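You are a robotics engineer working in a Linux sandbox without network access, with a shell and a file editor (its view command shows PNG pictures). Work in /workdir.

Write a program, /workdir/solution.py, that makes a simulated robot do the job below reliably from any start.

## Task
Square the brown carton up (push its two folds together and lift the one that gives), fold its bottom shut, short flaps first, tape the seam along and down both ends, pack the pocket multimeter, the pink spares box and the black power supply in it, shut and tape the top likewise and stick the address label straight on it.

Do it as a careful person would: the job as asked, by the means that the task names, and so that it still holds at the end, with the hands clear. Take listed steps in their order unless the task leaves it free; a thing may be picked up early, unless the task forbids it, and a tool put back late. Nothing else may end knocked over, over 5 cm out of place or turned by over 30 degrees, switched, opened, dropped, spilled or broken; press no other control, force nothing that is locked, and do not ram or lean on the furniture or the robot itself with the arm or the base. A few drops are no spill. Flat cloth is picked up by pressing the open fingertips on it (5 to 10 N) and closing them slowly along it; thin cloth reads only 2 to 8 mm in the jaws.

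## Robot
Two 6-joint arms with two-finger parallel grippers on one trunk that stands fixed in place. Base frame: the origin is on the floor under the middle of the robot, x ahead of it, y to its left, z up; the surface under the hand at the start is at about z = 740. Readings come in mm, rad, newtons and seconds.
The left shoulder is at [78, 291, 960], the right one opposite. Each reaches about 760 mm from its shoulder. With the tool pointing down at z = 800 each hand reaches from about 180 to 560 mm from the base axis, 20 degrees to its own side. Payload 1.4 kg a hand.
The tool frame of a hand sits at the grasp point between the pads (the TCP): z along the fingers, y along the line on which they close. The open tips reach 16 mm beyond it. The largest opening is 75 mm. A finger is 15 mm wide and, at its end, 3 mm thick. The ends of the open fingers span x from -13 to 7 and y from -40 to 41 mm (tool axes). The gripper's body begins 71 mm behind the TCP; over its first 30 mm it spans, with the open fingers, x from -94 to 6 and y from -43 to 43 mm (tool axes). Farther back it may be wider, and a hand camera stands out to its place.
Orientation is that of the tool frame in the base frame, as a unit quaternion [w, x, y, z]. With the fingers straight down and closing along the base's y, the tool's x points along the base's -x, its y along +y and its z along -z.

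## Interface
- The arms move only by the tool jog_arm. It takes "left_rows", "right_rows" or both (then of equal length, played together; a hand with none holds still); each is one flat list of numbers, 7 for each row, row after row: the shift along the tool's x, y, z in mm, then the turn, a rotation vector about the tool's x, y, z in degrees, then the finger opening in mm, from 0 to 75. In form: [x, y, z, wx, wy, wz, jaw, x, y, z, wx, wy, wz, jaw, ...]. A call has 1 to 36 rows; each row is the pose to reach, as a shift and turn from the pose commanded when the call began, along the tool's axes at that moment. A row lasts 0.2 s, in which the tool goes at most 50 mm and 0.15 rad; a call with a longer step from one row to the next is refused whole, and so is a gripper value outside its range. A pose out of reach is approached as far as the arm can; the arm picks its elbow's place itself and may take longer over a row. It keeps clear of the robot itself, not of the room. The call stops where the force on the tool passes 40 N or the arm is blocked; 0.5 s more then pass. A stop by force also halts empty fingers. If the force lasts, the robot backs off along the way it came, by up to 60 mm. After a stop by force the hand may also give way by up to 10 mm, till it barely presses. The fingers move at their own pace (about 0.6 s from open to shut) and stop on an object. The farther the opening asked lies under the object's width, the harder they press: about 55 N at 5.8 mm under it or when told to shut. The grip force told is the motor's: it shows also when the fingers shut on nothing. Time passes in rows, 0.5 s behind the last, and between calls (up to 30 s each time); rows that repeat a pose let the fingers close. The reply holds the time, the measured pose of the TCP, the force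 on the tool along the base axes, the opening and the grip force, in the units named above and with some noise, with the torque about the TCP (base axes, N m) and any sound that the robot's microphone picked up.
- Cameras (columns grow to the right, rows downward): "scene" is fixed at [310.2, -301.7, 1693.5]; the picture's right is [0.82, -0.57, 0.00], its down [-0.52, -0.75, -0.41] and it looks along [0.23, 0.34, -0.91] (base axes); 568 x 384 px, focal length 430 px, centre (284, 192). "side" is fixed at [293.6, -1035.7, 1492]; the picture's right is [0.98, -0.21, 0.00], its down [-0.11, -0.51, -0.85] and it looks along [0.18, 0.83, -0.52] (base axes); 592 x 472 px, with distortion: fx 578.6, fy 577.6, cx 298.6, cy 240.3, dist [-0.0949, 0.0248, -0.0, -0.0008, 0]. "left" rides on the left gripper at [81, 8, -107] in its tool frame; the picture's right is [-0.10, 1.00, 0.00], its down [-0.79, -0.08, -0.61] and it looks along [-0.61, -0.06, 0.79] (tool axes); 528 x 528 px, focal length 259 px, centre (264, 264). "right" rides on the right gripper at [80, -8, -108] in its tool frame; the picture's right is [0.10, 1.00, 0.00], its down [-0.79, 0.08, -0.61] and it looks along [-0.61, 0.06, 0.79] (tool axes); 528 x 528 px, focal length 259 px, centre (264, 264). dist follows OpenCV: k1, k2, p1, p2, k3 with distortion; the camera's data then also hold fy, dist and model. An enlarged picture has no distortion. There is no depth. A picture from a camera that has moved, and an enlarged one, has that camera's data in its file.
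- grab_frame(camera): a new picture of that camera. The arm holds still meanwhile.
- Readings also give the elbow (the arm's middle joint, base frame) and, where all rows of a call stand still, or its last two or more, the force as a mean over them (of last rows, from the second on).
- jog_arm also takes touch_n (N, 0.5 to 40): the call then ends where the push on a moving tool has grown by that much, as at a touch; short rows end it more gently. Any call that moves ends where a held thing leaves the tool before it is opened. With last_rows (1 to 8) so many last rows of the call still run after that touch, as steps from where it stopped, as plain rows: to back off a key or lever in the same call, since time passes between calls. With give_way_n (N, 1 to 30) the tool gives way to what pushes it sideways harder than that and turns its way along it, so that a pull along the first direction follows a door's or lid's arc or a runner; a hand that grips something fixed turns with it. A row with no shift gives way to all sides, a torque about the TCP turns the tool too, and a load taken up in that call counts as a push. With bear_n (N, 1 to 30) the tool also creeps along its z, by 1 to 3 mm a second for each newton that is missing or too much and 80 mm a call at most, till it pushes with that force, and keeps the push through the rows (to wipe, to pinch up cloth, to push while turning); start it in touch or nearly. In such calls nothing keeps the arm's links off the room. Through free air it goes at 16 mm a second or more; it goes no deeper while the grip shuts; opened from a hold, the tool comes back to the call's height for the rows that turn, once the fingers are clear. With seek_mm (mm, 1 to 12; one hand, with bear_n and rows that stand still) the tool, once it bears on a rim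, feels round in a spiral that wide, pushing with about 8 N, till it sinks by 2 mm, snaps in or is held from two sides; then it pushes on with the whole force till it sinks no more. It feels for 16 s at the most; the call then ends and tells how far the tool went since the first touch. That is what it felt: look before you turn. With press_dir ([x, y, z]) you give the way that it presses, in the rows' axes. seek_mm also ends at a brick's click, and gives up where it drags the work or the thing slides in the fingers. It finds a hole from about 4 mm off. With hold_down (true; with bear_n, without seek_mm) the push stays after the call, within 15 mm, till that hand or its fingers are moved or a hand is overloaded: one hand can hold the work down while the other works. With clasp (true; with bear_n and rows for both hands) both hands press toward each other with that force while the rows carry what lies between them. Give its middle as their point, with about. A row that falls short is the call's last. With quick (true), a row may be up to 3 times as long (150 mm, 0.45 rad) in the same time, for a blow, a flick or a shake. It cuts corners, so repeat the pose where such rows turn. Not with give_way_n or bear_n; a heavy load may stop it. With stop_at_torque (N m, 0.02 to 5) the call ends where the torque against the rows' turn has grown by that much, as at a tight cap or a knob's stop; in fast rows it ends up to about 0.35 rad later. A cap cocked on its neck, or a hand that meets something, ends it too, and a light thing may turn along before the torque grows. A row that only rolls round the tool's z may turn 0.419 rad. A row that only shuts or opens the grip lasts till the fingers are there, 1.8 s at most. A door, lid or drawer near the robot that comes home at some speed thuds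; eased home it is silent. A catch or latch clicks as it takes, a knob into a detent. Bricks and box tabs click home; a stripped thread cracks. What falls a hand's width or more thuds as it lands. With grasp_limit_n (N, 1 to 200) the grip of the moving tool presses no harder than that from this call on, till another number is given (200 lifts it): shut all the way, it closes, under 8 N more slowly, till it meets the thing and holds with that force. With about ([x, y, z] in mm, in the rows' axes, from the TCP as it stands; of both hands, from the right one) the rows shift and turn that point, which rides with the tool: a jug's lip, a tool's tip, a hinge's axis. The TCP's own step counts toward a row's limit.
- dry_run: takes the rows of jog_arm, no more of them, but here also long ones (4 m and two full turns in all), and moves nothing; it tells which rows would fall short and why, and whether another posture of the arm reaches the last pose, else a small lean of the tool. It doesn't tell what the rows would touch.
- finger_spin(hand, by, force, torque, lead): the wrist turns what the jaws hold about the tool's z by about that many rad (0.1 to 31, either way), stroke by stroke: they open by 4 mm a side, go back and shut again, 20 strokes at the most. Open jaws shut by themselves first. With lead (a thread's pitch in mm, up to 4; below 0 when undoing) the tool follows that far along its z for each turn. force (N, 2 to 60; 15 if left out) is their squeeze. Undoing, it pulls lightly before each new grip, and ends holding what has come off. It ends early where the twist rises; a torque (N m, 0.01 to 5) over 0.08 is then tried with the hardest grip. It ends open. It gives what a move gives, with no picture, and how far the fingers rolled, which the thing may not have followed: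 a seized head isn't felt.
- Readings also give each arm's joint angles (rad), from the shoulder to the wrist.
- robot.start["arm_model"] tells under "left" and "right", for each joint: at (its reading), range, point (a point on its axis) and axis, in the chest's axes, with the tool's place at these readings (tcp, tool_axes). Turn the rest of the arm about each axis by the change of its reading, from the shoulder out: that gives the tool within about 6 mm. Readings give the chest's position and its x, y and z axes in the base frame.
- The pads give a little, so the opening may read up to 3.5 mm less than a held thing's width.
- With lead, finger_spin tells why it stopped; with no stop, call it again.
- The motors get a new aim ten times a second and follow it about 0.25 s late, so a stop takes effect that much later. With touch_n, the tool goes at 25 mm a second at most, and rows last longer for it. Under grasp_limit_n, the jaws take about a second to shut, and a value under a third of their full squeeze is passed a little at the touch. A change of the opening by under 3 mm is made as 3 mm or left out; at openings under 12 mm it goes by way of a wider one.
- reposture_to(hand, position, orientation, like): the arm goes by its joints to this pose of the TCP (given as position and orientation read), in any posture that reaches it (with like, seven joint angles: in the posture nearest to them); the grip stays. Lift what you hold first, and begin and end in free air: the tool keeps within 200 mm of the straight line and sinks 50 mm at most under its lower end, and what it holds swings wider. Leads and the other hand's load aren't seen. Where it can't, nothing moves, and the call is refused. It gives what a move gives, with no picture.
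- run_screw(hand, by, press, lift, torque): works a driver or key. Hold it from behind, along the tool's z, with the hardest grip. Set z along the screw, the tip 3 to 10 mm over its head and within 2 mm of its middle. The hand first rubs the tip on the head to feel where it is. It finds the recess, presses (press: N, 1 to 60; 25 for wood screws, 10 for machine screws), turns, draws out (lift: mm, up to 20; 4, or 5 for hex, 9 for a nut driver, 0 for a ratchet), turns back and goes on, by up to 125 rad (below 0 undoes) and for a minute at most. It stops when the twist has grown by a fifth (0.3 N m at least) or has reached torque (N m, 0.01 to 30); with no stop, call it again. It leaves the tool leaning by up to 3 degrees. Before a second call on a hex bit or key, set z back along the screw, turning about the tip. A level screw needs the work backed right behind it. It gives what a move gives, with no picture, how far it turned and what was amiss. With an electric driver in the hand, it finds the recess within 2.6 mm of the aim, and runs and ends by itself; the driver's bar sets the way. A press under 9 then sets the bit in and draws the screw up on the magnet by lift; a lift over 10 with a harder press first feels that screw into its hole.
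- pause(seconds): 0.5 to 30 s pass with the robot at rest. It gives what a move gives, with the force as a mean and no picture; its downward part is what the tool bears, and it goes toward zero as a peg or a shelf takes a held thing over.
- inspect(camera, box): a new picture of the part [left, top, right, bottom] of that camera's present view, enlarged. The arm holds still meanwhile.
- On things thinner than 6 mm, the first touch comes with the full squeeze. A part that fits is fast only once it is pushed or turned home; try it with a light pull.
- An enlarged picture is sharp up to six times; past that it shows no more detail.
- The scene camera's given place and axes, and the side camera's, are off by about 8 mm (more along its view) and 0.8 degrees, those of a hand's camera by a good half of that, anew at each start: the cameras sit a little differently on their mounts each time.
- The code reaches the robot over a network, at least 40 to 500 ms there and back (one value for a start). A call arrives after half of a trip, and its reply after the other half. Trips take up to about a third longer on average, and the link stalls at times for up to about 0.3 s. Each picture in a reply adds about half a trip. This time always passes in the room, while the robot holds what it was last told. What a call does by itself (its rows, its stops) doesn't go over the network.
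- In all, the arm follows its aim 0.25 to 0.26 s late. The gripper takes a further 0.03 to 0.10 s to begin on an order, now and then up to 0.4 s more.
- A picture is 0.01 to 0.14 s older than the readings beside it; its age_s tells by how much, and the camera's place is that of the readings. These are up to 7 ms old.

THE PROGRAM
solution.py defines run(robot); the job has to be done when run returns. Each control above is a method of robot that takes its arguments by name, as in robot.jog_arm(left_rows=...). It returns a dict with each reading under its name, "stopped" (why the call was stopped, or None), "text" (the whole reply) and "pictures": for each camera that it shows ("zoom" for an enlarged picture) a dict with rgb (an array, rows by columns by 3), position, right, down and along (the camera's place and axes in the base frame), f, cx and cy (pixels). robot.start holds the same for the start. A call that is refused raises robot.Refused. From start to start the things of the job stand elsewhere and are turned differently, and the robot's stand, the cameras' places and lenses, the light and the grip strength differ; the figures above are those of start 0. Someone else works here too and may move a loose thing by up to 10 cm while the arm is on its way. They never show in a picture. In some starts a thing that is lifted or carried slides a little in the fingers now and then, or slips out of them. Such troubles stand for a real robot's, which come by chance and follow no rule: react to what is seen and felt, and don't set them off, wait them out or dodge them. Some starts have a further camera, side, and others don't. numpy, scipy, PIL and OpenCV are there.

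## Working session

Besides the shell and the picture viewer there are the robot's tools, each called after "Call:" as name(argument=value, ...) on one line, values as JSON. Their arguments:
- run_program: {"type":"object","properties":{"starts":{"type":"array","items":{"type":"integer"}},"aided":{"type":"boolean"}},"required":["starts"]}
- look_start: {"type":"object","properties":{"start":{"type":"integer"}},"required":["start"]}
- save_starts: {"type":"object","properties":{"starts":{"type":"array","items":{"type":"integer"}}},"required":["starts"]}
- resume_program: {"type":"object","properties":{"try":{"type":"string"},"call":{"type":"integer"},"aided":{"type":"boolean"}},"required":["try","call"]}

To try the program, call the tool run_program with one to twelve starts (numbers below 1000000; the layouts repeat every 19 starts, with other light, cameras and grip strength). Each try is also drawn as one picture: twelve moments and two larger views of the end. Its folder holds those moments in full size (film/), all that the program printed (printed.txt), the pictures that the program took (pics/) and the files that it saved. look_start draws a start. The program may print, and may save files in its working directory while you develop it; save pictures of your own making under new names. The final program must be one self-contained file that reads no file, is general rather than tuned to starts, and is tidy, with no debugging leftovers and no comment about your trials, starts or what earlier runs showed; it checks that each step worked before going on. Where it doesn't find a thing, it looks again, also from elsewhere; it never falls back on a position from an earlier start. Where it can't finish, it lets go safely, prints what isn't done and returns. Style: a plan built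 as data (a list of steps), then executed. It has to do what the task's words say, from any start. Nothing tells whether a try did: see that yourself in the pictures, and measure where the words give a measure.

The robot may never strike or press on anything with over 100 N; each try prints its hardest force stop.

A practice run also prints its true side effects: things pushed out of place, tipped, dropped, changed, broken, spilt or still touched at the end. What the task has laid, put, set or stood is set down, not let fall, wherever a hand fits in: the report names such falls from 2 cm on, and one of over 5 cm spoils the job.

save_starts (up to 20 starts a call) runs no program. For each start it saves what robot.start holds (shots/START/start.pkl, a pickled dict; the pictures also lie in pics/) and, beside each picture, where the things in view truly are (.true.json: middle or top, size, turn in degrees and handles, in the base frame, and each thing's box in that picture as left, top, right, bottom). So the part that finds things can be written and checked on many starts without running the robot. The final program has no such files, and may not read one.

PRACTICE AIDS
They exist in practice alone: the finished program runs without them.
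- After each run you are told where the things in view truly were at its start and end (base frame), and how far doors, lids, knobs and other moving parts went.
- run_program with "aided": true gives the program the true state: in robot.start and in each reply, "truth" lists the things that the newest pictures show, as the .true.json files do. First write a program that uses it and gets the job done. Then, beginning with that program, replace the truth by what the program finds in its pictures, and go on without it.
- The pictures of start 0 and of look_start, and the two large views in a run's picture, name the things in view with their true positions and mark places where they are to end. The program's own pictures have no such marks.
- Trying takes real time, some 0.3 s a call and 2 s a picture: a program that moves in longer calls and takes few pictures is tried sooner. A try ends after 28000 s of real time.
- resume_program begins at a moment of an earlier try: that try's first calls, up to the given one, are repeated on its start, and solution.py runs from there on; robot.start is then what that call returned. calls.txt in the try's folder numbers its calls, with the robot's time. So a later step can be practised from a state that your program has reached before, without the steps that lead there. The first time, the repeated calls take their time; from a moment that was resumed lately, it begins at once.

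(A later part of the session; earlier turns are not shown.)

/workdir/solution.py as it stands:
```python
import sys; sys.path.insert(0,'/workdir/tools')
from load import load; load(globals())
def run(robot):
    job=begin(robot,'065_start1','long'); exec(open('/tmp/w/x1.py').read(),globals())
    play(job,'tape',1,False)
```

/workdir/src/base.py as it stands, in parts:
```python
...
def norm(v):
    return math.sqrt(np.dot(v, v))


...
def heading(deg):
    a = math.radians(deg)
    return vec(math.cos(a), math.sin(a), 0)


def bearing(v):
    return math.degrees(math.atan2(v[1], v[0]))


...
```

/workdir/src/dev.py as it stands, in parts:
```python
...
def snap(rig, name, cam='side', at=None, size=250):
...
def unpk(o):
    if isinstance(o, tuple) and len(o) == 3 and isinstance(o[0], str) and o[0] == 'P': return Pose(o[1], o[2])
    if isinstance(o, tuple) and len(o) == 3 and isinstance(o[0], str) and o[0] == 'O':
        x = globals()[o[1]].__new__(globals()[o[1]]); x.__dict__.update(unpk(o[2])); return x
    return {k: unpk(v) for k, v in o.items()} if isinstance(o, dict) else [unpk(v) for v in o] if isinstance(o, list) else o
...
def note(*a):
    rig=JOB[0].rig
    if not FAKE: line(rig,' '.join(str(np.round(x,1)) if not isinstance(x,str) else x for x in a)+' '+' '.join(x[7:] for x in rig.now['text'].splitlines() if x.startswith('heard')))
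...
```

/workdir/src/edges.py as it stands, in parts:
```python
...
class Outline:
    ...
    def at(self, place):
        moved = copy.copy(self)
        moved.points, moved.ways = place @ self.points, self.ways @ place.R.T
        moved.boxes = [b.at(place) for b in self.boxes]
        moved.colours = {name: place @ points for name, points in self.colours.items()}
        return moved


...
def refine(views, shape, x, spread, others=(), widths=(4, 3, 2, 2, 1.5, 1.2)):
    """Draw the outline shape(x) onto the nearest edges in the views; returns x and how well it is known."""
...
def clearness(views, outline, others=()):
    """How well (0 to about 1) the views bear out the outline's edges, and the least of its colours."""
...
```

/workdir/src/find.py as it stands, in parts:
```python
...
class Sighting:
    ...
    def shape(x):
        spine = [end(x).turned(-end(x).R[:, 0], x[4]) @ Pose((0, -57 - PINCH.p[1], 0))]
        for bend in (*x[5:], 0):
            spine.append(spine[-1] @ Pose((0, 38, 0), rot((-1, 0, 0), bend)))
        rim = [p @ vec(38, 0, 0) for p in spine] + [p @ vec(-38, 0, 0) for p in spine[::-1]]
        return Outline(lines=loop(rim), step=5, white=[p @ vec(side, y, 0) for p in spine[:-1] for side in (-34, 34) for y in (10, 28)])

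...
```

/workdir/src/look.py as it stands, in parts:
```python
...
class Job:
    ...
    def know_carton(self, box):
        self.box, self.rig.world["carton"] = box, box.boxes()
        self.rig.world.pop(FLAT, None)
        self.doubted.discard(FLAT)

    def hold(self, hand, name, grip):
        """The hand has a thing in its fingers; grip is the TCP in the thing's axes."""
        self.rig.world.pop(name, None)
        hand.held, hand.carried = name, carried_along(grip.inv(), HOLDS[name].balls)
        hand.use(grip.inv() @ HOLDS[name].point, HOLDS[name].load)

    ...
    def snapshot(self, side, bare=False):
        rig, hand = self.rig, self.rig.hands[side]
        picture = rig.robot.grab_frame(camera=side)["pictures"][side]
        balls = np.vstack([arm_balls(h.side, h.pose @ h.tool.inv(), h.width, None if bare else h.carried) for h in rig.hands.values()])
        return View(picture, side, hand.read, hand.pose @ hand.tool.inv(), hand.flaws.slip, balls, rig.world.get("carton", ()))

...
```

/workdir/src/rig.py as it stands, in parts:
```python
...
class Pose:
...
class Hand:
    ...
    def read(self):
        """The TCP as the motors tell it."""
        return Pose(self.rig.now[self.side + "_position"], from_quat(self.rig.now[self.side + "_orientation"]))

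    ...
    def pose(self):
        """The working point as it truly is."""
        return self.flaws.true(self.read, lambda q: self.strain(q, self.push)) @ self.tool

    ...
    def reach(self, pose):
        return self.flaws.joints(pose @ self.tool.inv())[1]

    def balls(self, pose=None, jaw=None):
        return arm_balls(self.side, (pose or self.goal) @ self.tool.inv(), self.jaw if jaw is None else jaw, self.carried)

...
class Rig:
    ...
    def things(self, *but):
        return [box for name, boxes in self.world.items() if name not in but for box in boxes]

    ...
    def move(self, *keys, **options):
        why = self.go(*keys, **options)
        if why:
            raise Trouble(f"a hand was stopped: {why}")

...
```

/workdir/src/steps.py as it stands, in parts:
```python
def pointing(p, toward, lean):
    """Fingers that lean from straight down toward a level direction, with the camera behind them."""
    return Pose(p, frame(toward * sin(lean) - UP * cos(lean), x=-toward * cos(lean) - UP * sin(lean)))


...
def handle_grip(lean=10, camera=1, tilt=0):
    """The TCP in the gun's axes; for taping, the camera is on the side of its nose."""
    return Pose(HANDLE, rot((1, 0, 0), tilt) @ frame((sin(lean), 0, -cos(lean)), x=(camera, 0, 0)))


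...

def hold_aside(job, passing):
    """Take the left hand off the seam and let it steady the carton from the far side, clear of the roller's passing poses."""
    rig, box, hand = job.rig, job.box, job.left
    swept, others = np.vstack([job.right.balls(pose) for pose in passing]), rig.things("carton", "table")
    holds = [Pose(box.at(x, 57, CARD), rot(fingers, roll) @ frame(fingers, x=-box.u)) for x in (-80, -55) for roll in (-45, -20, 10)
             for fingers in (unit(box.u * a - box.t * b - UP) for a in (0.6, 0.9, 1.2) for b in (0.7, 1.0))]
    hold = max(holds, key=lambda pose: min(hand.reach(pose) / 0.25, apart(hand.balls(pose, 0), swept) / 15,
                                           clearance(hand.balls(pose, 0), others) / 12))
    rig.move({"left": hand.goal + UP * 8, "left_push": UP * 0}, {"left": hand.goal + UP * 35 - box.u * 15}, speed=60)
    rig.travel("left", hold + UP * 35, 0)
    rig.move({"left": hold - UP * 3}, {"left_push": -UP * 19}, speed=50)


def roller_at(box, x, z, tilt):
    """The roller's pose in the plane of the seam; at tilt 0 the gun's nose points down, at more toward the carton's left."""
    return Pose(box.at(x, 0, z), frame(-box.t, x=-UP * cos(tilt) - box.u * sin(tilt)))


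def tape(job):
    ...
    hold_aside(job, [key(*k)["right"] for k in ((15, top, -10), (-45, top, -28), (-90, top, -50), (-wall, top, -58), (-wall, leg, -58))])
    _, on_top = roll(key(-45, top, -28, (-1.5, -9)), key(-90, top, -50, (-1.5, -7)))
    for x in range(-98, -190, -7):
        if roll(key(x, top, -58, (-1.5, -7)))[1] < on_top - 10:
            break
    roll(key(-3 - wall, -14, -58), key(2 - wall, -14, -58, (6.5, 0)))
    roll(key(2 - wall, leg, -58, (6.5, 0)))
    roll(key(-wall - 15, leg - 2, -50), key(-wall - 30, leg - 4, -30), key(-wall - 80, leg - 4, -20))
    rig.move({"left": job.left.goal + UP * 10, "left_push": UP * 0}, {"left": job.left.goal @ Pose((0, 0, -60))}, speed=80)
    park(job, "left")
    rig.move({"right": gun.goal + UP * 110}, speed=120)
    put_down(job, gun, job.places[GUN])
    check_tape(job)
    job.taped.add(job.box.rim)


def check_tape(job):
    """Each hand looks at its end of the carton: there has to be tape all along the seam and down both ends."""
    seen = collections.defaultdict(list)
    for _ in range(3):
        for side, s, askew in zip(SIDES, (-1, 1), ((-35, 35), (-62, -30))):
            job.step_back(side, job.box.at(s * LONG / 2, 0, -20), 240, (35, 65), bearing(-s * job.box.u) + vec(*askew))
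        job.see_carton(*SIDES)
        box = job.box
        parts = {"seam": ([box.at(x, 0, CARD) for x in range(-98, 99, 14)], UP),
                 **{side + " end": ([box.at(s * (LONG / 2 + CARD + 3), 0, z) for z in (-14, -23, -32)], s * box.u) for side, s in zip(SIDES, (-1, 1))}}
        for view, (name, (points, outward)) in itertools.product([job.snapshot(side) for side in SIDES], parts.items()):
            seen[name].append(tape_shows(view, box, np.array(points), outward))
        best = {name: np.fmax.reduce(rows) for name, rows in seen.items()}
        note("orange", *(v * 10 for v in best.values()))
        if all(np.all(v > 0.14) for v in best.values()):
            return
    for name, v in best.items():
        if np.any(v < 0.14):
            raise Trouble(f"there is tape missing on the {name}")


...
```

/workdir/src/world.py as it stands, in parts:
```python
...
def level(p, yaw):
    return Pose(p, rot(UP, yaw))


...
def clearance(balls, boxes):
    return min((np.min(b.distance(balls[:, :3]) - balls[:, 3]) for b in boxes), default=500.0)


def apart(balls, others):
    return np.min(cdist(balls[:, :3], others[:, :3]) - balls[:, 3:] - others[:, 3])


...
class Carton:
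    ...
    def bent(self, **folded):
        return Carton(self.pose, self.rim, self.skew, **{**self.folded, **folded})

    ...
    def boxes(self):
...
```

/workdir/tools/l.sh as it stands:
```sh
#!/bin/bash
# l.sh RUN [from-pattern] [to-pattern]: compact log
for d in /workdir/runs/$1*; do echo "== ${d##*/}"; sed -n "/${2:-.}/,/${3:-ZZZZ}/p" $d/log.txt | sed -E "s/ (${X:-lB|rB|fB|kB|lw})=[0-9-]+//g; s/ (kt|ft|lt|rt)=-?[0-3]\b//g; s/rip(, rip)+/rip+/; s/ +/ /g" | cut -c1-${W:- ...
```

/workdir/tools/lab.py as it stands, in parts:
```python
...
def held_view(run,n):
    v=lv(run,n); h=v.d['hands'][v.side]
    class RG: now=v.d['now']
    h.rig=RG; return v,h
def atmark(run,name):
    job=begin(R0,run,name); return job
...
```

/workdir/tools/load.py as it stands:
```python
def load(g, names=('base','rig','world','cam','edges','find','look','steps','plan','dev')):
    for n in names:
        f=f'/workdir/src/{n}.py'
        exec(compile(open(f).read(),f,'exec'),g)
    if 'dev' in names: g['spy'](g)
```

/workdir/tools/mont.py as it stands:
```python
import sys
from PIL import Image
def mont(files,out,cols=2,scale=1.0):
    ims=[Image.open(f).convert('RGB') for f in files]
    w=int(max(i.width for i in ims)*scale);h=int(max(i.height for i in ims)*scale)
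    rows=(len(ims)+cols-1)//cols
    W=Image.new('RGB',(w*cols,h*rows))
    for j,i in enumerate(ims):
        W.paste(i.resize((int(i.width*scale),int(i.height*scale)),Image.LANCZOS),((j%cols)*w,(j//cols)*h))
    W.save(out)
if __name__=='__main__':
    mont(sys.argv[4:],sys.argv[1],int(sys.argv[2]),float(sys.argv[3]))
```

```bash
cd /workdir && grep -n "^def refine" -A34 src/edges.py; cat > /tmp/w/a.py <<'E'
exec(open('/workdir/tools/lab.py').read())
for run in sorted(glob.glob('/workdir/runs/06[25]_*')):
    run=os.path.basename(run)
    for f in sorted(glob.glob(f'/workdir/runs/{run}/p*_held_right.pkl')):
        d=pickle.load(open(f,'rb')); hs=unpk(d['hands']); h=hs['right']
        if h.held==GUN and hs['left'].push.any():
            v,h=held_view(run,int(os.path.basename(f)[1:4])); t=d['truth'].get('blue tape gun')
            grip=handle_grip(); tcp=h.pose@h.tool.inv()
            held=lambda x: Pose((x[0], x[3], x[1]), rot((0, 1, 0), x[2])) @ grip.inv(); shape=lambda x: CLOSE_LOOKS[GUN].at(tcp@held(x))
            out=[]
            for sp in ((3,3,3,1),(3,0.5,3,1),(3,0.15,3,1)):
                x,_=refine([v],shape,(0,0,0,0),sp,(),(8,5,3,2)); out+=[x[:3],round(clearness([v],shape(x))[0],2),round(((held(x)@ROLLER).p-(grip.inv()@ROLLER).p)[2],1)]
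            print(run[4:],t['tilt'],*out)
E
python3 /tmp/w/a.py
cat > /tmp/w/x1.py <<'E'
src=open('/workdir/src/steps.py').read()
t=src[src.index('def hold_aside'):src.index('def check_tape')]
t=t.replace('''    rig.move({"left": hold - UP * 3}, {"left_push": -UP * 19}, speed=50)
''','''    L(box.pose.R.T@hold.R,box.pose.inv()@hold.p)
    rig.move({"left": hold - UP * 3}, speed=50); note('touch',hand.width)
    for c in FIX: snap(rig,'tip',c,hold.p,55)
    for f in (8,14,19): rig.move({"left_push": -UP * f},rest=4); note('push',f,hand.width)
    for c in FIX: snap(rig,'tip',c,hold.p,55)
    job.snapshot('left',True)
''')
t=t.replace('''    rig.move({"left": job.left.goal + UP * 10, "left_push": UP * 0}, {"left": job.left.goal @ Pose((0, 0, -60))}, speed=80)
''','''    for c in FIX: snap(rig,'tip',c,job.left.goal.p,55)
    job.snapshot('left',True)
    rig.move({"left": job.left.goal + UP * 20, "left_push": UP * 0},speed=80); note('lift',job.left.width)
    for c in FIX: snap(rig,'tip',c,job.left.goal.p,55)
    job.snapshot('left',True)
    rig.move({"left_jaw": 15,'rows':4}); note('opened',job.left.width)
    raise Stop
''')
exec(t); PLAN[10]=PLAN[10]._replace(action=tape)
E
```

```text
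129:def refine(views, shape, x, spread, others=(), widths=(4, 3, 2, 2, 1.5, 1.2)):
130-    """Draw the outline shape(x) onto the nearest edges in the views; returns x and how well it is known."""
131-    x, first, spread = np.array(x, float), np.array(x, float), np.array(spread, float)
132-    for width in widths:
133-        outline, offsets, rows = shape(x), np.linspace(-2.5, 2.5, 31) * width, [np.zeros((0, len(x) + 1))]
134-        moves = np.array([shape(x + step * 0.01).points - outline.points for step in np.diag(spread)])
135-        for view in views:
136-            k = view.shows(outline.points, [*outline.boxes, *others])
137-            if k.any():
138-                uv, normal, strength = view.edges_near(outline.points[k], outline.ways[k], offsets)
139-                weight = np.maximum(strength, 0) ** 2 * np.exp(-0.5 * (offsets / width) ** 2) + 1e-9
140-                near = weight * (np.abs(offsets - offsets[weight.argmax(1), None]) < 1.3)
141-                slopes = np.sum((view.project(outline.points[k] + moves[:, k]) - uv) * normal, -1).T / 0.01
142-                rows.append(np.column_stack([slopes, near @ offsets / near.sum(1)]) * np.sqrt(weight.max(1))[:, None] / width)
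143-        J, r = np.vstack(rows)[:, :-1], np.vstack(rows)[:, -1]
144-        doubt = np.linalg.inv(J.T @ J + np.eye(len(x)))
145-        x += spread * (doubt @ (J.T @ r - (x - first) / spread))
146-    return x, spread * np.sqrt(np.diag(doubt))
147-
148-
149-def clearness(views, outline, others=()):
150-    """How well (0 to about 1) the views bear out the outline's edges, and the least of its colours."""
151-    edges, colours = [np.zeros(10)], {name: [np.zeros(1)] for name in outline.colours}
152-    for view in views:
153-        k = view.shows(outline.points, [*outline.boxes, *others])
154-        if k.any():
155-            strength = view.edges_near(outline.points[k], outline.ways[k], vec(-0.8, 0, 0.8, -7, -5, 5, 7))[2]
156-            edges.append(strength[:, :3].max(1) - np.maximum(strength[:, 3:].mean(1), 0))
157-        for name, points in outline.colours.items():
158-            shade = view.sample(view.project(points)[None], view.shade)[0]
159-            colours[name].append(likeness(shade, name)[view.shows(points, others)])
160-    return np.mean(np.concatenate(edges)), min([np.mean(np.concatenate(c)) for c in colours.values()], default=1.0)
start0 90 [0.3 2.6 1.3] 0.59 -1.8 [-0.5 -0.3 -1.3] 0.63 4.0 [-0.4 -0.  -1.1] 0.63 3.5
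start0 90 [0.8 1.7 1.3] 0.58 -2.5 [ 0.3 -0.1 -0.4] 0.59 1.3 [ 0.3 -0.  -0.3] 0.59 1.1
start10 90 [-0.1  7.2  4.1] 0.73 -6.4 [ 0.  -0.3 -1. ] 0.68 2.8 [ 0.1 -0.  -0.7] 0.68 2.4
start10 90 [-0.3  8.2  4.4] 0.71 -6.4 [-0.2 -0.4 -1.5] 0.67 4.5 [-0.1 -0.  -1.2] 0.67 3.8
start10 90 [0.6 4.6 1.2] 0.71 0.8 [ 0.1  0.7 -1.8] 0.75 6.6 [ 0.   0.1 -2.2] 0.76 7.5
start14 91 [1.5 3.3 2.4] 0.75 -4.7 [1.2 0.4 0.3] 0.73 -0.6 [1.2 0.  0.1] 0.73 -0.2
start14 91 [0.8 5.  3.6] 0.81 -6.8 [0.2 0.6 0.2] 0.79 0.1 [ 0.1  0.1 -0.2] 0.8 0.9
start16 90 [2.4 2.9 3.3] 0.75 -8.2 [2.1 0.2 1.4] 0.75 -4.3 [2.1 0.  1.2] 0.75 -4.0
start7 90 [1.9 3.1 1.3] 0.78 -1.3 [ 1.7  0.5 -0.5] 0.77 2.1 [ 1.7  0.  -0.8] 0.77 2.7
start7 91 [1.  5.2 3. ] 0.78 -4.7 [ 0.7  0.5 -0.4] 0.79 1.9 [ 0.7  0.1 -0.7] 0.79 2.4
start1 93 [-0.2  3.9 -0.9] 0.82 6.8 [-0.3  0.6 -3.1] 0.85 10.9 [-0.3  0.1 -3.5] 0.86 11.5
start2 91 [-0.4  5.5  3.3] 0.79 -5.3 [-0.7  0.9  0.1] 0.82 0.5 [-0.7  0.1 -0.4] 0.81 1.6
start2 91 [-0.7  6.7  3.4] 0.81 -4.6 [-1.   1.1 -0.4] 0.8 2.3 [-1.   0.1 -1. ] 0.79 3.5
start3 90 [-0.7  1.9  1.4] 0.75 -2.7 [-0.7  0.3  0.3] 0.75 -0.6 [-0.7  0.   0.1] 0.75 -0.3
start3 90 [-1.8 -4.3 -1.4] 0.77 0.3 [-1.9 -0.4  1.2] 0.76 -4.4 [-2.  -0.   1.4] 0.76 -4.7
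start5 90 [1.9 2.5 1.9] 0.73 -3.7 [1.7 0.3 0.2] 0.72 -0.4 [1.6 0.  0. ] 0.72 -0.1
start5 90 [1.5 1.9 0.8] 0.72 -0.7 [ 1.3  0.2 -0.5] 0.73 1.8 [ 1.3  0.  -0.6] 0.73 2.1
start6 91 [1.4 3.7 2.6] 0.81 -5.1 [1.  0.5 0.4] 0.79 -0.7 [1.  0.1 0. ] 0.79 -0.1
start6 91 [1.7 6.3 4.2] 0.82 -7.6 [1.1 0.7 0.3] 0.76 -0.1 [ 1.1  0.1 -0.2] 0.77 0.7
start8 91 [0.8 2.8 2.1] 0.78 -4.2 [0.6 0.  0.2] 0.76 -0.7 [ 0.6 -0.   0.2] 0.76 -0.6
start8 91 [1.  3.7 1.9] 0.72 -2.6 [ 0.8 -0.  -0.7] 0.71 2.3 [ 0.8 -0.  -0.7] 0.71 2.3
```

Call:
resume_program(try="065_start1", call=256, aided=true)

```text
start 1: the program ran to its end; ended at 804 s after 47 calls; force stops 0; side effects: ship carton back bottom is still touched; ship gun is still touched; picture: runs/067_start1/film.png
truly, at the start (base frame, mm): brown carton middle [321.0, -202.0, 742.0], turned -101.0 degrees; pocket multimeter middle [311.0, 192.0, 754.0], turned -145.0 degrees; brown carton inside top [280.0, -194.0, 818.0], turned -101.0 degrees; pink spares box middle [278.0, 38.0, 754.0], turned -130.0 degrees; black power supply middle [399.0, -10.0, 755.0], turned 79.0 degrees; address label middle [542.0, 63.0, 815.0], turned -115.0 degrees; brown carton left wall middle [328.0, -167.0, 748.0], turned to 2.0 degrees (shut 90.0, open 0.0); brown carton left bottom flap middle [247.0, -152.0, 748.0], turned to 0.0 degrees (shut 90.0, open 0.0); brown carton front bottom flap middle [237.0, -185.0, 742.0], turned to 0.0 degrees (shut 90.0, open 0.0); brown carton left top flap middle [409.0, -183.0, 748.0], turned to 0.0 degrees (shut 90.0, open 0.0); brown carton front top flap middle [406.0, -218.0, 742.0], turned to 0.0 degrees (shut 90.0, open 0.0); brown carton back wall middle [293.0, -349.0, 751.0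], turned to 178.0 degrees (shut 90.0, open 0.0); brown carton back bottom flap middle [208.0, -333.0, 751.0], turned to 0.0 degrees (shut 90.0, open 0.0); label feeder middle [566.0, 52.0, 777.0], turned -115.0 degrees; brown carton back top flap middle [378.0, -365.0, 751.0], turned to 0.0 degrees (shut 90.0, open 0.0); brown carton right wall middle [286.0, -384.0, 744.0], turned to 2.0 degrees (shut 90.0, open 0.0)
truly, at the end (base frame, mm): brown carton middle [340.0, -204.0, 876.0], turned -55.0 degrees; pocket multimeter middle [311.0, 192.0, 754.0], turned -145.0 degrees; brown carton inside top [405.0, -159.0, 913.0], turned -55.0 degrees; pink spares box middle [386.0, 235.0, 754.0], turned -130.0 degrees; black power supply middle [437.0, 135.0, 755.0], turned 70.0 degrees; address label middle [542.0, 63.0, 815.0], turned -115.0 degrees; brown carton left bottom flap middle [363.0, -102.0, 916.0], turned to 92.7 degrees (shut 90.0, open 0.0); brown carton back bottom flap middle [441.0, -142.0, 917.0], turned to 90.3 degrees (shut 90.0, open 0.0); blue tape gun middle [293.0, 6.0, 1012.0], turned -55.0 degrees; brown carton back wall middle [469.0, -121.0, 867.0], turned to 92.5 degrees (shut 90.0, open 0.0); brown carton left wall middle [340.0, -71.0, 874.0], turned to 87.5 degrees (shut 90.0, open 0.0); brown carton front bottom flap middle [374.0, -181.0, 921.0], turned to 90.3 degrees (shut 90.0, open 0.0); brown carton right bottom flap middle [451.0, -221.0, 913.0], turned to 90.0 degrees (shut 90.0, open 0.0); brown carton back top flap middle [463.0, -122.0, 781.0], turned to 0.6 degrees (shut 90.0, open 0.0); brown carton left top flap middle [335.0, -72.0, 792.0], turned to 0.0 degrees (shut 90.0, open 0.0); brown carton right wall middle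 [469.0, -254.0, 868.0], turned to 87.5 degrees (shut 90.0, open 0.0)
truly, parts that move: brown carton left wall turns from 90 (shut) to 0 (open) degrees: 2 at the start, 2 to 87.5 on the way, 87.5 at the end; brown carton left bottom flap turns from 90 (shut) to 0 (open) degrees: 0 at the start, 0 to 92.8 on the way, 92.7 at the end; brown carton front bottom flap turns from 90 (shut) to 0 (open) degrees: 0 at the start, 0 to 90.3 on the way, 90.3 at the end; brown carton left top flap turns from 90 (shut) to 0 (open) degrees: 0 at the start, 0 to 0 on the way, 0 at the end; brown carton front top flap turns from 90 (shut) to 0 (open) degrees: 0 at the start, 0 to 1 on the way, 0.7 at the end; brown carton back wall turns from 90 (shut) to 0 (open) degrees: 178 at the start, 92.5 to 178 on the way, 92.5 at the end; brown carton back bottom flap turns from 90 (shut) to 0 (open) degrees: 0 at the start, 0 to 90.4 on the way, 90.3 at the end; brown carton back top flap turns from 90 (shut) to 0 (open) degrees: 0 at the start, 0 to 0.7 on the way, 0.6 at the end
```

```bash
cd /workdir && W=150 tools/l.sh 067 | grep -v "see " | cut -c1-120; python3 tools/mont.py v/a.png 3 0.72 runs/067_start1/s*_tip_side.png runs/067_start1/p*held_left.png runs/067_start1/s*_tip_scene.png
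```

```text
== 067_start1
took tape gun 21.8 lm0,0,-1 F0,-1,0 rm1,1,1 F0,1,2 C 338 -210 864 -55 90
held 93.0 [ 0.2 0.2 -0.5] 0.4 lm0,0,-1 F0,0,0 rm-1,0,0 F0,0,-6 C 338 -210 864 -55 90
held 102.6 [-0.1 0.1 -1.9] -0.7 lm-6,7,-7 F-3,3,22 rm1,0,1 F1,-1,-4 C 338 -210 864 -55 90
tape [134. 1. -49.6] lm-6,7,-7 F-2,3,20 rm1,0,1 F2,-2,-4 C 338 -210 864 -55 90
tape [124.1 0.9 -50.1] lm-6,8,-8 F-3,4,21 rm2,-2,1 F3,-6,-4 C 338 -210 864 -55 90
tape [124.2 1. -4. ] rip lm-6,8,-8 F-3,3,21 rm2,-2,1 F5,-5,-4 C 338 -210 864 -55 90
tape [103.5 1.5 22.7] lm-6,8,-8 F-2,3,21 rm1,1,2 F-2,0,-4 C 338 -210 864 -55 90
tape [105. 0.1 13.8] rip lm-6,8,-7 F-3,3,21 rm1,-1,0 F2,-1,6 C 338 -210 864 -55 90
tape [80.6 -0.7 14.2] rip lm-6,8,-7 F-3,4,22 rm-3,3,-1 F3,-1,6 C 338 -210 864 -55 90
tape [ 7.7 -1.9 13.8] rip+ lm-6,8,-7 F-3,3,20 rm-3,1,-2 F2,-2,7 C 338 -210 864 -55 90
[[-0.7 -0.3 0.6]
 [-0.7 0.5 -0.5]
 [-0.2 -0.8 -0.5]] [-55. 57. 175.5]
touch 0.0 lm0,-1,4 F2,0,3 rm-3,1,-2 F1,-1,6 C 338 -210 864 -55 90
push 8 0.0 lm-1,-2,3 F-2,1,12 rm-3,2,-2 F1,-1,6 C 338 -210 864 -55 90
push 14 0.0 lm-1,-2,3 F-1,0,18 rm-3,1,-2 F1,-1,6 C 338 -210 864 -55 90
push 19 0.0 lm-3,-2,1 F1,0,24 rm-3,1,-2 F1,-1,6 C 338 -210 864 -55 90
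tape [-98.6 2.3 10.1] rip+ lm-3,-2,1 F0,1,23 rm-3,8,-5 F0,-3,1 C 338 -210 864 -55 90
tape [-107.2 3.2 9. ] lm-3,-2,1 F0,0,24 rm-3,9,-6 F-1,-2,3 C 338 -210 864 -55 90
tape [-131.9 6.1 -7.7] lm-3,-2,1 F-1,0,23 rm-10,26,-23 F-1,-2,-2 C 338 -210 864 -55 90
tape [-124.8 -0.2 -14.2] rip lm-3,-2,1 F0,0,23 rm-1,1,0 F-3,8,-4 C 338 -210 864 -55 90
tape [-124.9 1. -50.6] rip lm-3,-2,1 F0,0,22 rm0,2,0 F-4,7,-2 C 338 -210 864 -55 90
tape [-206.9 2. -52. ] lm-3,-2,1 F0,0,23 rm1,2,3 F0,-2,-5 C 338 -210 864 -55 90
lift 0.0 lm0,1,-4 F0,0,-2 rm1,2,3 F0,0,-5 C 337 -206 877 -55 92
opened 15.1 lm1,1,-4 F0,0,-2 rm1,3,3 F1,0,-5 C 340 -204 876 -55 93
```

View /workdir/v/a.png

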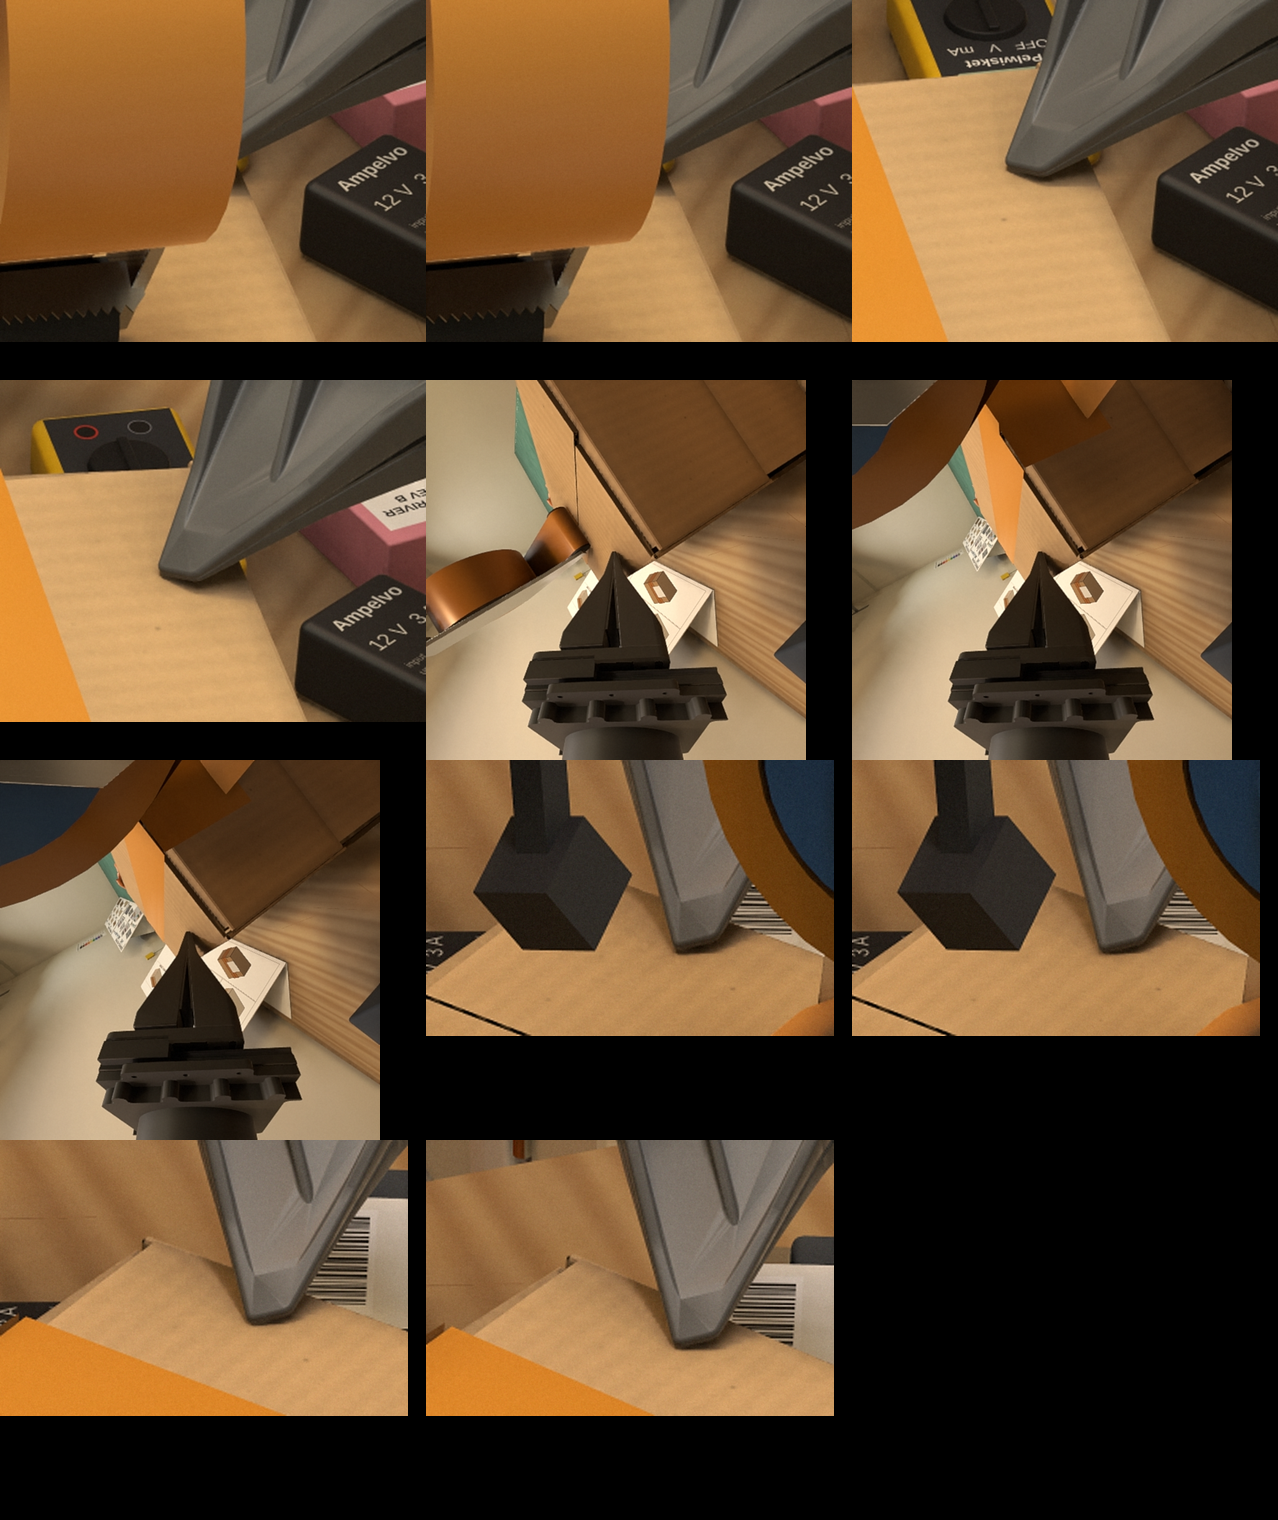

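```bash
cd /workdir
cat > /tmp/w/a.py <<'E'
exec(open('/workdir/tools/lab.py').read())
for run,m in (('065_start1','long'),('065_start2','long2'),('065_start6','long2')):
    job=atmark(run,m); rig=job.rig; gun=job.right
    job.know_carton(job.box.bent(**dict.fromkeys(job.box.folded, 90))); box=job.box
    job.hold(gun,GUN,handle_grip()); gun.jaw=0
    wall, top, leg = LONG / 2 + CARD + 12, CARD + 12,-51
    passing=[roller_at(box,*k) for k in ((15, top, -10), (-45, top, -28), (-90, top, -50), (-wall, top, -58), (-wall, leg, -58))]
    hand=job.left
    swept, others = np.vstack([job.right.balls(pose) for pose in passing]), rig.things("carton", "table")
    res=[]
    for x in (-85,-55,-25):
      for az in (-30,-45,-60,-75,-90):
        for lean in (40,48,56,63):
          for roll in (0,12,25,38,-12):
            pose=pointing(box.at(x,57,CARD),heading(bearing(box.u)+az),lean)@level((0,0,0),roll)
            bl=hand.balls(pose,0)
            m=(hand.reach(pose) / 0.25, apart(bl, swept) / 15,clearance(bl, others) / 12)
            res.append((min(m),x,az,lean,roll,round(pose.R[2,1],2),vec(*m),clearance(bl[np.linalg.norm(bl[:,:3]-pose.p,axis=1)>25],box.boxes()).round(1)))
    print(run)
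    for roll in (-12,0,12,25):
        for r in sorted([r for r in res if r[4]==roll],key=lambda r:-r[0])[:3]: print('  ',*r[1:])
E
python3 /tmp/w/a.py
```

```text
065_start1
   -85 -45 63 -12 -0.19 [2.  1.5 7.1] 7.2
   -55 -45 63 -12 -0.19 [2.1 1.5 6.1] 7.2
   -85 -45 56 -12 -0.17 [2.5 1.4 8.4] 9.6
   -55 -45 63 0 -0.0 [2.1 1.4 5.6] 7.4
   -85 -45 63 0 -0.0 [2.  1.4 6.4] 7.4
   -85 -60 63 0 0.0 [1.5 1.3 5.4] 7.4
   -85 -60 63 12 0.19 [1.6 1.3 5.6] 6.2
   -85 -60 56 12 0.17 [1.5 1.2 7.2] 9.1
   -55 -60 63 12 0.19 [1.5 1.1 5.6] 6.2
   -55 -60 63 25 0.38 [1.  1.4 6.2] 5.1
   -55 -60 56 25 0.35 [1.1 1.  7.7] 8.0
   -85 -60 56 25 0.35 [0.9 1.2 7.7] 8.0
065_start2
   -85 -45 63 -12 -0.19 [2.  1.5 5.3] 7.2
   -55 -45 63 -12 -0.19 [2.  1.5 4.4] 7.2
   -85 -45 56 -12 -0.17 [2.4 1.4 5.7] 9.6
   -55 -45 63 0 0.0 [2.  1.4 3.3] 7.4
   -85 -45 63 0 0.0 [2.  1.4 4. ] 7.4
   -85 -45 56 0 0.0 [2.5 0.9 4.4] 10.3
   -85 -60 56 12 0.17 [1.1 1.2 2.2] 9.1
   -55 -45 63 12 0.19 [2.  1.1 2.5] 6.2
   -85 -60 63 12 0.19 [0.9 1.3 1.3] 6.2
   -25 -45 63 25 0.38 [2.1 0.6 3.2] 5.0
   -85 -45 63 25 0.38 [2.  0.5 1.9] 5.0
   -55 -45 63 25 0.38 [2.  0.5 2.5] 5.0
065_start6
   -85 -30 63 -12 -0.19 [2.5 1.1 1.7] 6.2
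   -55 -45 56 -12 -0.17 [2.4 1.  1.1] 9.6
   -85 -45 56 -12 -0.17 [2.3 1.4 1. ] 9.6
   -85 -45 56 0 0.0 [2.4 0.9 1. ] 10.3
   -55 -45 56 0 0.0 [2.4 0.9 1.2] 10.3
   -25 -45 63 0 0.0 [2.  0.7 1.6] 7.4
   -85 -60 56 12 0.17 [1.2 1.2 1.3] 9.1
   -25 -45 63 12 0.19 [2.  0.7 2. ] 6.2
   -85 -60 48 12 0.15 [1.5 0.7 3.1] 12.3
   -25 -45 63 25 0.38 [2.  0.6 2.7] 5.0
   -85 -60 48 25 0.31 [0.5 0.6 3.8] 11.3
   -55 -45 63 25 0.38 [1.9 0.5 1. ] 5.0
```

```bash
cd /workdir && for d in runs/06[25]_*; do echo -n "${d##*/}: "; grep -E "^tape \[" $d/log.txt | awk '{gsub(/[][]/," "); x=$2; z=$4; r=($0 ~ / rip/)?"R":"-"; if (x>115 && z>-10 && z<2) printf " right:%s", r; if (x<-115 && x>-135 && z<-38) printf " left:%s |", r}'; echo; done; grep -n "def locate_carton" -A32 src/find.py; cat tools/fake.py | cut -c1-220
```

```text
062_start0:  right:R left:R | right:R left:R |
062_start10:  right:R left:R | right:R right:R left:R |
062_start14:  right:R left:R | right:R left:R |
062_start16:  right:R left:R |
062_start7:  right:R left:R | right:R left:R |
062_start9: 
065_start1:  right:R left:- |
065_start2:  right:R left:R | right:R left:R |
065_start3:  right:R left:R | right:R left:R |
065_start4: 
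065_start5:  right:R left:R | right:R left:R |
065_start6:  right:R left:R | right:R left:R |
065_start8:  right:R left:R | right:R left:R |
84:def locate_carton(views, box, reach, turn, others=(), trust=1.0):
85-    """Search and fit the opened carton, with its skew and the angles of its upper flaps; trust is how sure those are."""
86-    stance, sightings = box.place.inv() @ box.pose, []
87-    spread = [6, 6, 3, 3] + [6 if name in box.loose() else 0.01 if box.flat else 2 for name in box.folded]
88-    for spot in [box.place] + search(views, carton_look(box.moved(stance), box.flat), box.place, reach, turn, 2):
89-        def put(x):
90-            place = spot @ level((x[0], x[1], 0), x[2])
91-            return Carton(place if box.stands else lying(place, box.rim, x[3]).pose, box.rim, x[3], **dict(zip(box.folded, x[4:])))
92-
93-        shape = lambda x: carton_look(put(x), box.flat)
94-        x, _ = refine(views, shape, [0, 0, 0, box.skew, *box.folded.values()], spread, others, (7, 5, 4, 3))
95-        found = put(x).bent(**box.folded)
96-        for name in box.loose() if trust == 1 or box.folded["near"] > 36 else ("far", "near", *SIDES):
97-            if name not in SIDES or found.folded["far"] < 15:
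98-                found = found.bent(**{name: flap_angle(views, found, name, others, trust)})
99-        x, doubt = refine(views, shape, [*x[:4], *found.folded.values()], spread, others, (2.5, 2, 1.5, 1.2))
100-        sightings.append(Sighting(put(x), *clearness(views, shape(x), others), doubt))
101-    return max(sightings, key=lambda s: s.merit - box.place.gap(s.found.place)[0] / 2000)
102-
103-
104-def flap_angle(views, box, name, others, trust):
105-    """The angle at which the edges of a flap show best, its free edge above all; in doubt, the one that is expected."""
106-    others = [*others, *(b for b in box.boxes() if np.any(b.pose.p != box.leaf(name).pose.p))]
107-
108-    def merit(angle):
109-        leaf = box.leaf(name, angle)
110-        end = Outline(lines=[leaf.pose @ (leaf.half * [(-1, y, 1), (1, y, 1)]) for y in (-1, 1)], step=8)
111-        shown = (clearness(views, end, [leaf, *others])[0] + clearness(views, Outline([leaf], step=8), others)[0]) / 1.5
112-        return shown - trust * np.clip(abs(angle - box.folded[name]) - 5, 0, 25) / 100
113-
114-    return max(np.arange(0.0, 110.0 if name in SIDES else 71.0, 2.5), key=merit)
115-
116-
# dry run of solution.py on an ideal robot with ideal eyes: catches slips, unreachable rows and near misses
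import sys,os,runpy,pickle,shutil,json,glob,time,traceback
import numpy as np
D=f'/tmp/fake{os.getpid()}'; os.makedirs(D); os.chdir(D)
g=runpy.run_path('/workdir/solution.py'); G=g['run'].__globals__; Pose=G['Pose']
EDGES=[300,154,310,180,150,194,150,300,290,150,230,156,335,320,296,345,220,290,196]
BRINKS=[440,330,335,370,300,255,380,490,455,305,405,340,335,350,250,320,320,370,330]
class Fake:
    class Refused(Exception): pass
    def __init__(s,n):
        s.start=pickle.load(open(f'/workdir/shots/{n}/start.pkl','rb')); s.now=dict(s.start); s.worst={}; s.t=0
    def out(s): return {**s.now,'stopped':None,'text':'','truth':[],'pictures':{**s.start['pictures'],'zoom':s.start['pictures']['scene']}}
    def jog_arm(s,**k):
        job=G['JOB'][0]; rig=job.rig; s.now={**rig.now}; f=sys._getframe(); where=[]
        while f:
            if f.f_code.co_filename.endswith('steps.py'): where.append(f'{f.f_code.co_name}:{f.f_lineno}')
            f=f.f_back
        B={}
        for side in ('left','right'):
            if side+'_rows' in k:
                h=rig.hands[side]; R=np.reshape(k[side+'_rows'],(-1,7)); P=[h.aim@Pose(r[:3],G['from_rotvec'](np.radians(r[3:6]))) for r in R]
                room=[G['joints_for'](side,p.p,p.R) for p in P]; i=int(np.argmin([r[1] for r in room]))
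                if room[i][1]<0.05: s.bad(where,side[0]+' reach',round(room[i][1],2),np.degrees(room[i][0]).round().astype(int))
                B[side]=[G['arm_balls'](side,h.flaws.true(p),r[6],h.carried) for p,r in zip(P,R)]
                for n,b in rig.world.items():
                    if n not in('carton',G['FLAT'],'table',*getattr(job,'touch',())):
                        c=min(G['clearance'](x,b) for x in B[side][::2]+B[side][-1:])
                        if c<3 and not (n in G['ITEMS'] or n in(G['GUN'],G['LABEL'])) or c<3 and b[0].distance(h.goal.p)>(130 if n==G['GUN'] else 45): s.bad(where,side[0]+' hits '+n,round(c),min(((G['clearance'](y[None],
                p=h.goal@h.tool.inv(); q=h.flaws.joints(p)[0]; p=G['pose_for'](side,q-G['PLAY']*(G['own_weight'](side,q)-h.strain(q,h.push)))
                s.now[side+'_position']=p.p.tolist(); s.now[side+'_orientation']=G['to_quat'](p.R); s.now[side+'_grip_width']=R[-1,6] if R[-1,6] else next((G['HOLDS'][n].width for n,q in job.places.items() if n in G['HOL
        n=len(R); s.t+=n*.2+.8
        c=min(G['apart'](*[B[x][i] if x in B else rig.hands[x].balls() for x in('left','right')]) for i in range(0,n,2))
        if c<3 and not(where and 'lay_label' in where[0] and c>-7): s.bad(where,'arms',round(c))
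        return s.out()
    def bad(s,where,what,v,*more):
        k=(where[0] if where else '',what)
        if k not in s.worst or v<s.worst[k][0]: s.worst[k]=(v,*more)
    def __getattr__(s,name):
        def f(**k): s.now={**G['JOB'][0].rig.now}; s.t+=k.get('seconds',0); return s.out()
        return f
def seen(self,name,*sides,afresh=False,**k):
    for side in sides if afresh else (): self.step_back(side,self.rig.world[name][0].pose.p,300)
    return 0
def seen_carton(self,*sides,afresh=False,**k):
    for side in sides if afresh else (): self.step_back(side,self.box.place.p+(0,0,110),370)
    return 0
G['Job'].see,G['Job'].see_carton,G['Job'].see_held=seen,seen_carton,lambda *a:None
G['Job'].see_label_held=lambda s:None; G['locate_label']=lambda v,p,d:(G['Sighting'](p,1,1,[0]*3),np.zeros(2)); G['tape_shows']=lambda v,b,p,o:np.ones(len(p)) if (G['unit'](v.pose.p-p.mean(0))@o>.25) else np.full(len(p),
def loc(views,outline,place,*a):
    job=G['JOB'][0]
    if outline is G['INSIDE_LOOKS'][G['METER']] and job.right.jaw==75 and getattr(job,'k',0): place=job.box.place@Pose((3,-47,0))
    job.k=1; return G['Sighting'](place,1,1,[0]*3)
G['locate']=loc
def shot(self,side,bare=False):
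    h=self.rig.hands[side]
    class V: pose=h.goal@h.tool.inv()@G['EYE']
    return V
G['Job'].snapshot=shot
if os.environ.get("V"):
    pu=G["pick_up"]; G["pick_up"]=lambda job,hand,name,grip:(print("pick",hand.side,name,job.places[name].p,grip.p,grip.R[:,2],G["grip_room"](hand,name,job.places[name]@grip)),pu(job,hand,name,grip))
ALL=pickle.load(open('/workdir/tools/layouts.pkl','rb'))
for n in ([int(a) for a in sys.argv[1:]] or range(19)):
    def survey(job):
        for k,p in G['unpk'](ALL[n]).items(): job.know(G['FLAT'] if k=='carton' else k,p)
        job.brink,job.edge,job.gun_home=BRINKS[n],EDGES[n],job.places[G['GUN']]; G['park'](job,'left','right')
    G['PLAN'][0]=G['PLAN'][0]._replace(action=survey); G['begin']=(lambda b:lambda robot,*a:b(robot))(G['begin']); F=Fake(n); t=time.time(); msg=[]; G['L']=lambda *a:msg.append(a); G['START']=0
    if 'FAKE_HOOK' in G: G['FAKE_HOOK'](G)
    try: g['run'](F)
    except Exception: traceback.print_exc(limit=-4)
    w=G['JOB'][0].work
    print(' L%d'%n,f'{F.t:.0f}s cpu{time.time()-t:.0f}',w and w[G["ON_FLAPS"]].p[:2],''.join(a[0][0] for a in msg if a[0]=='pick'),*[m for m in msg if m[0] in('TROUBLE','SAY')],*[f'\n     {k[0]} {k[1]} {" ".join(map(str,
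shutil.rmtree(D)
```

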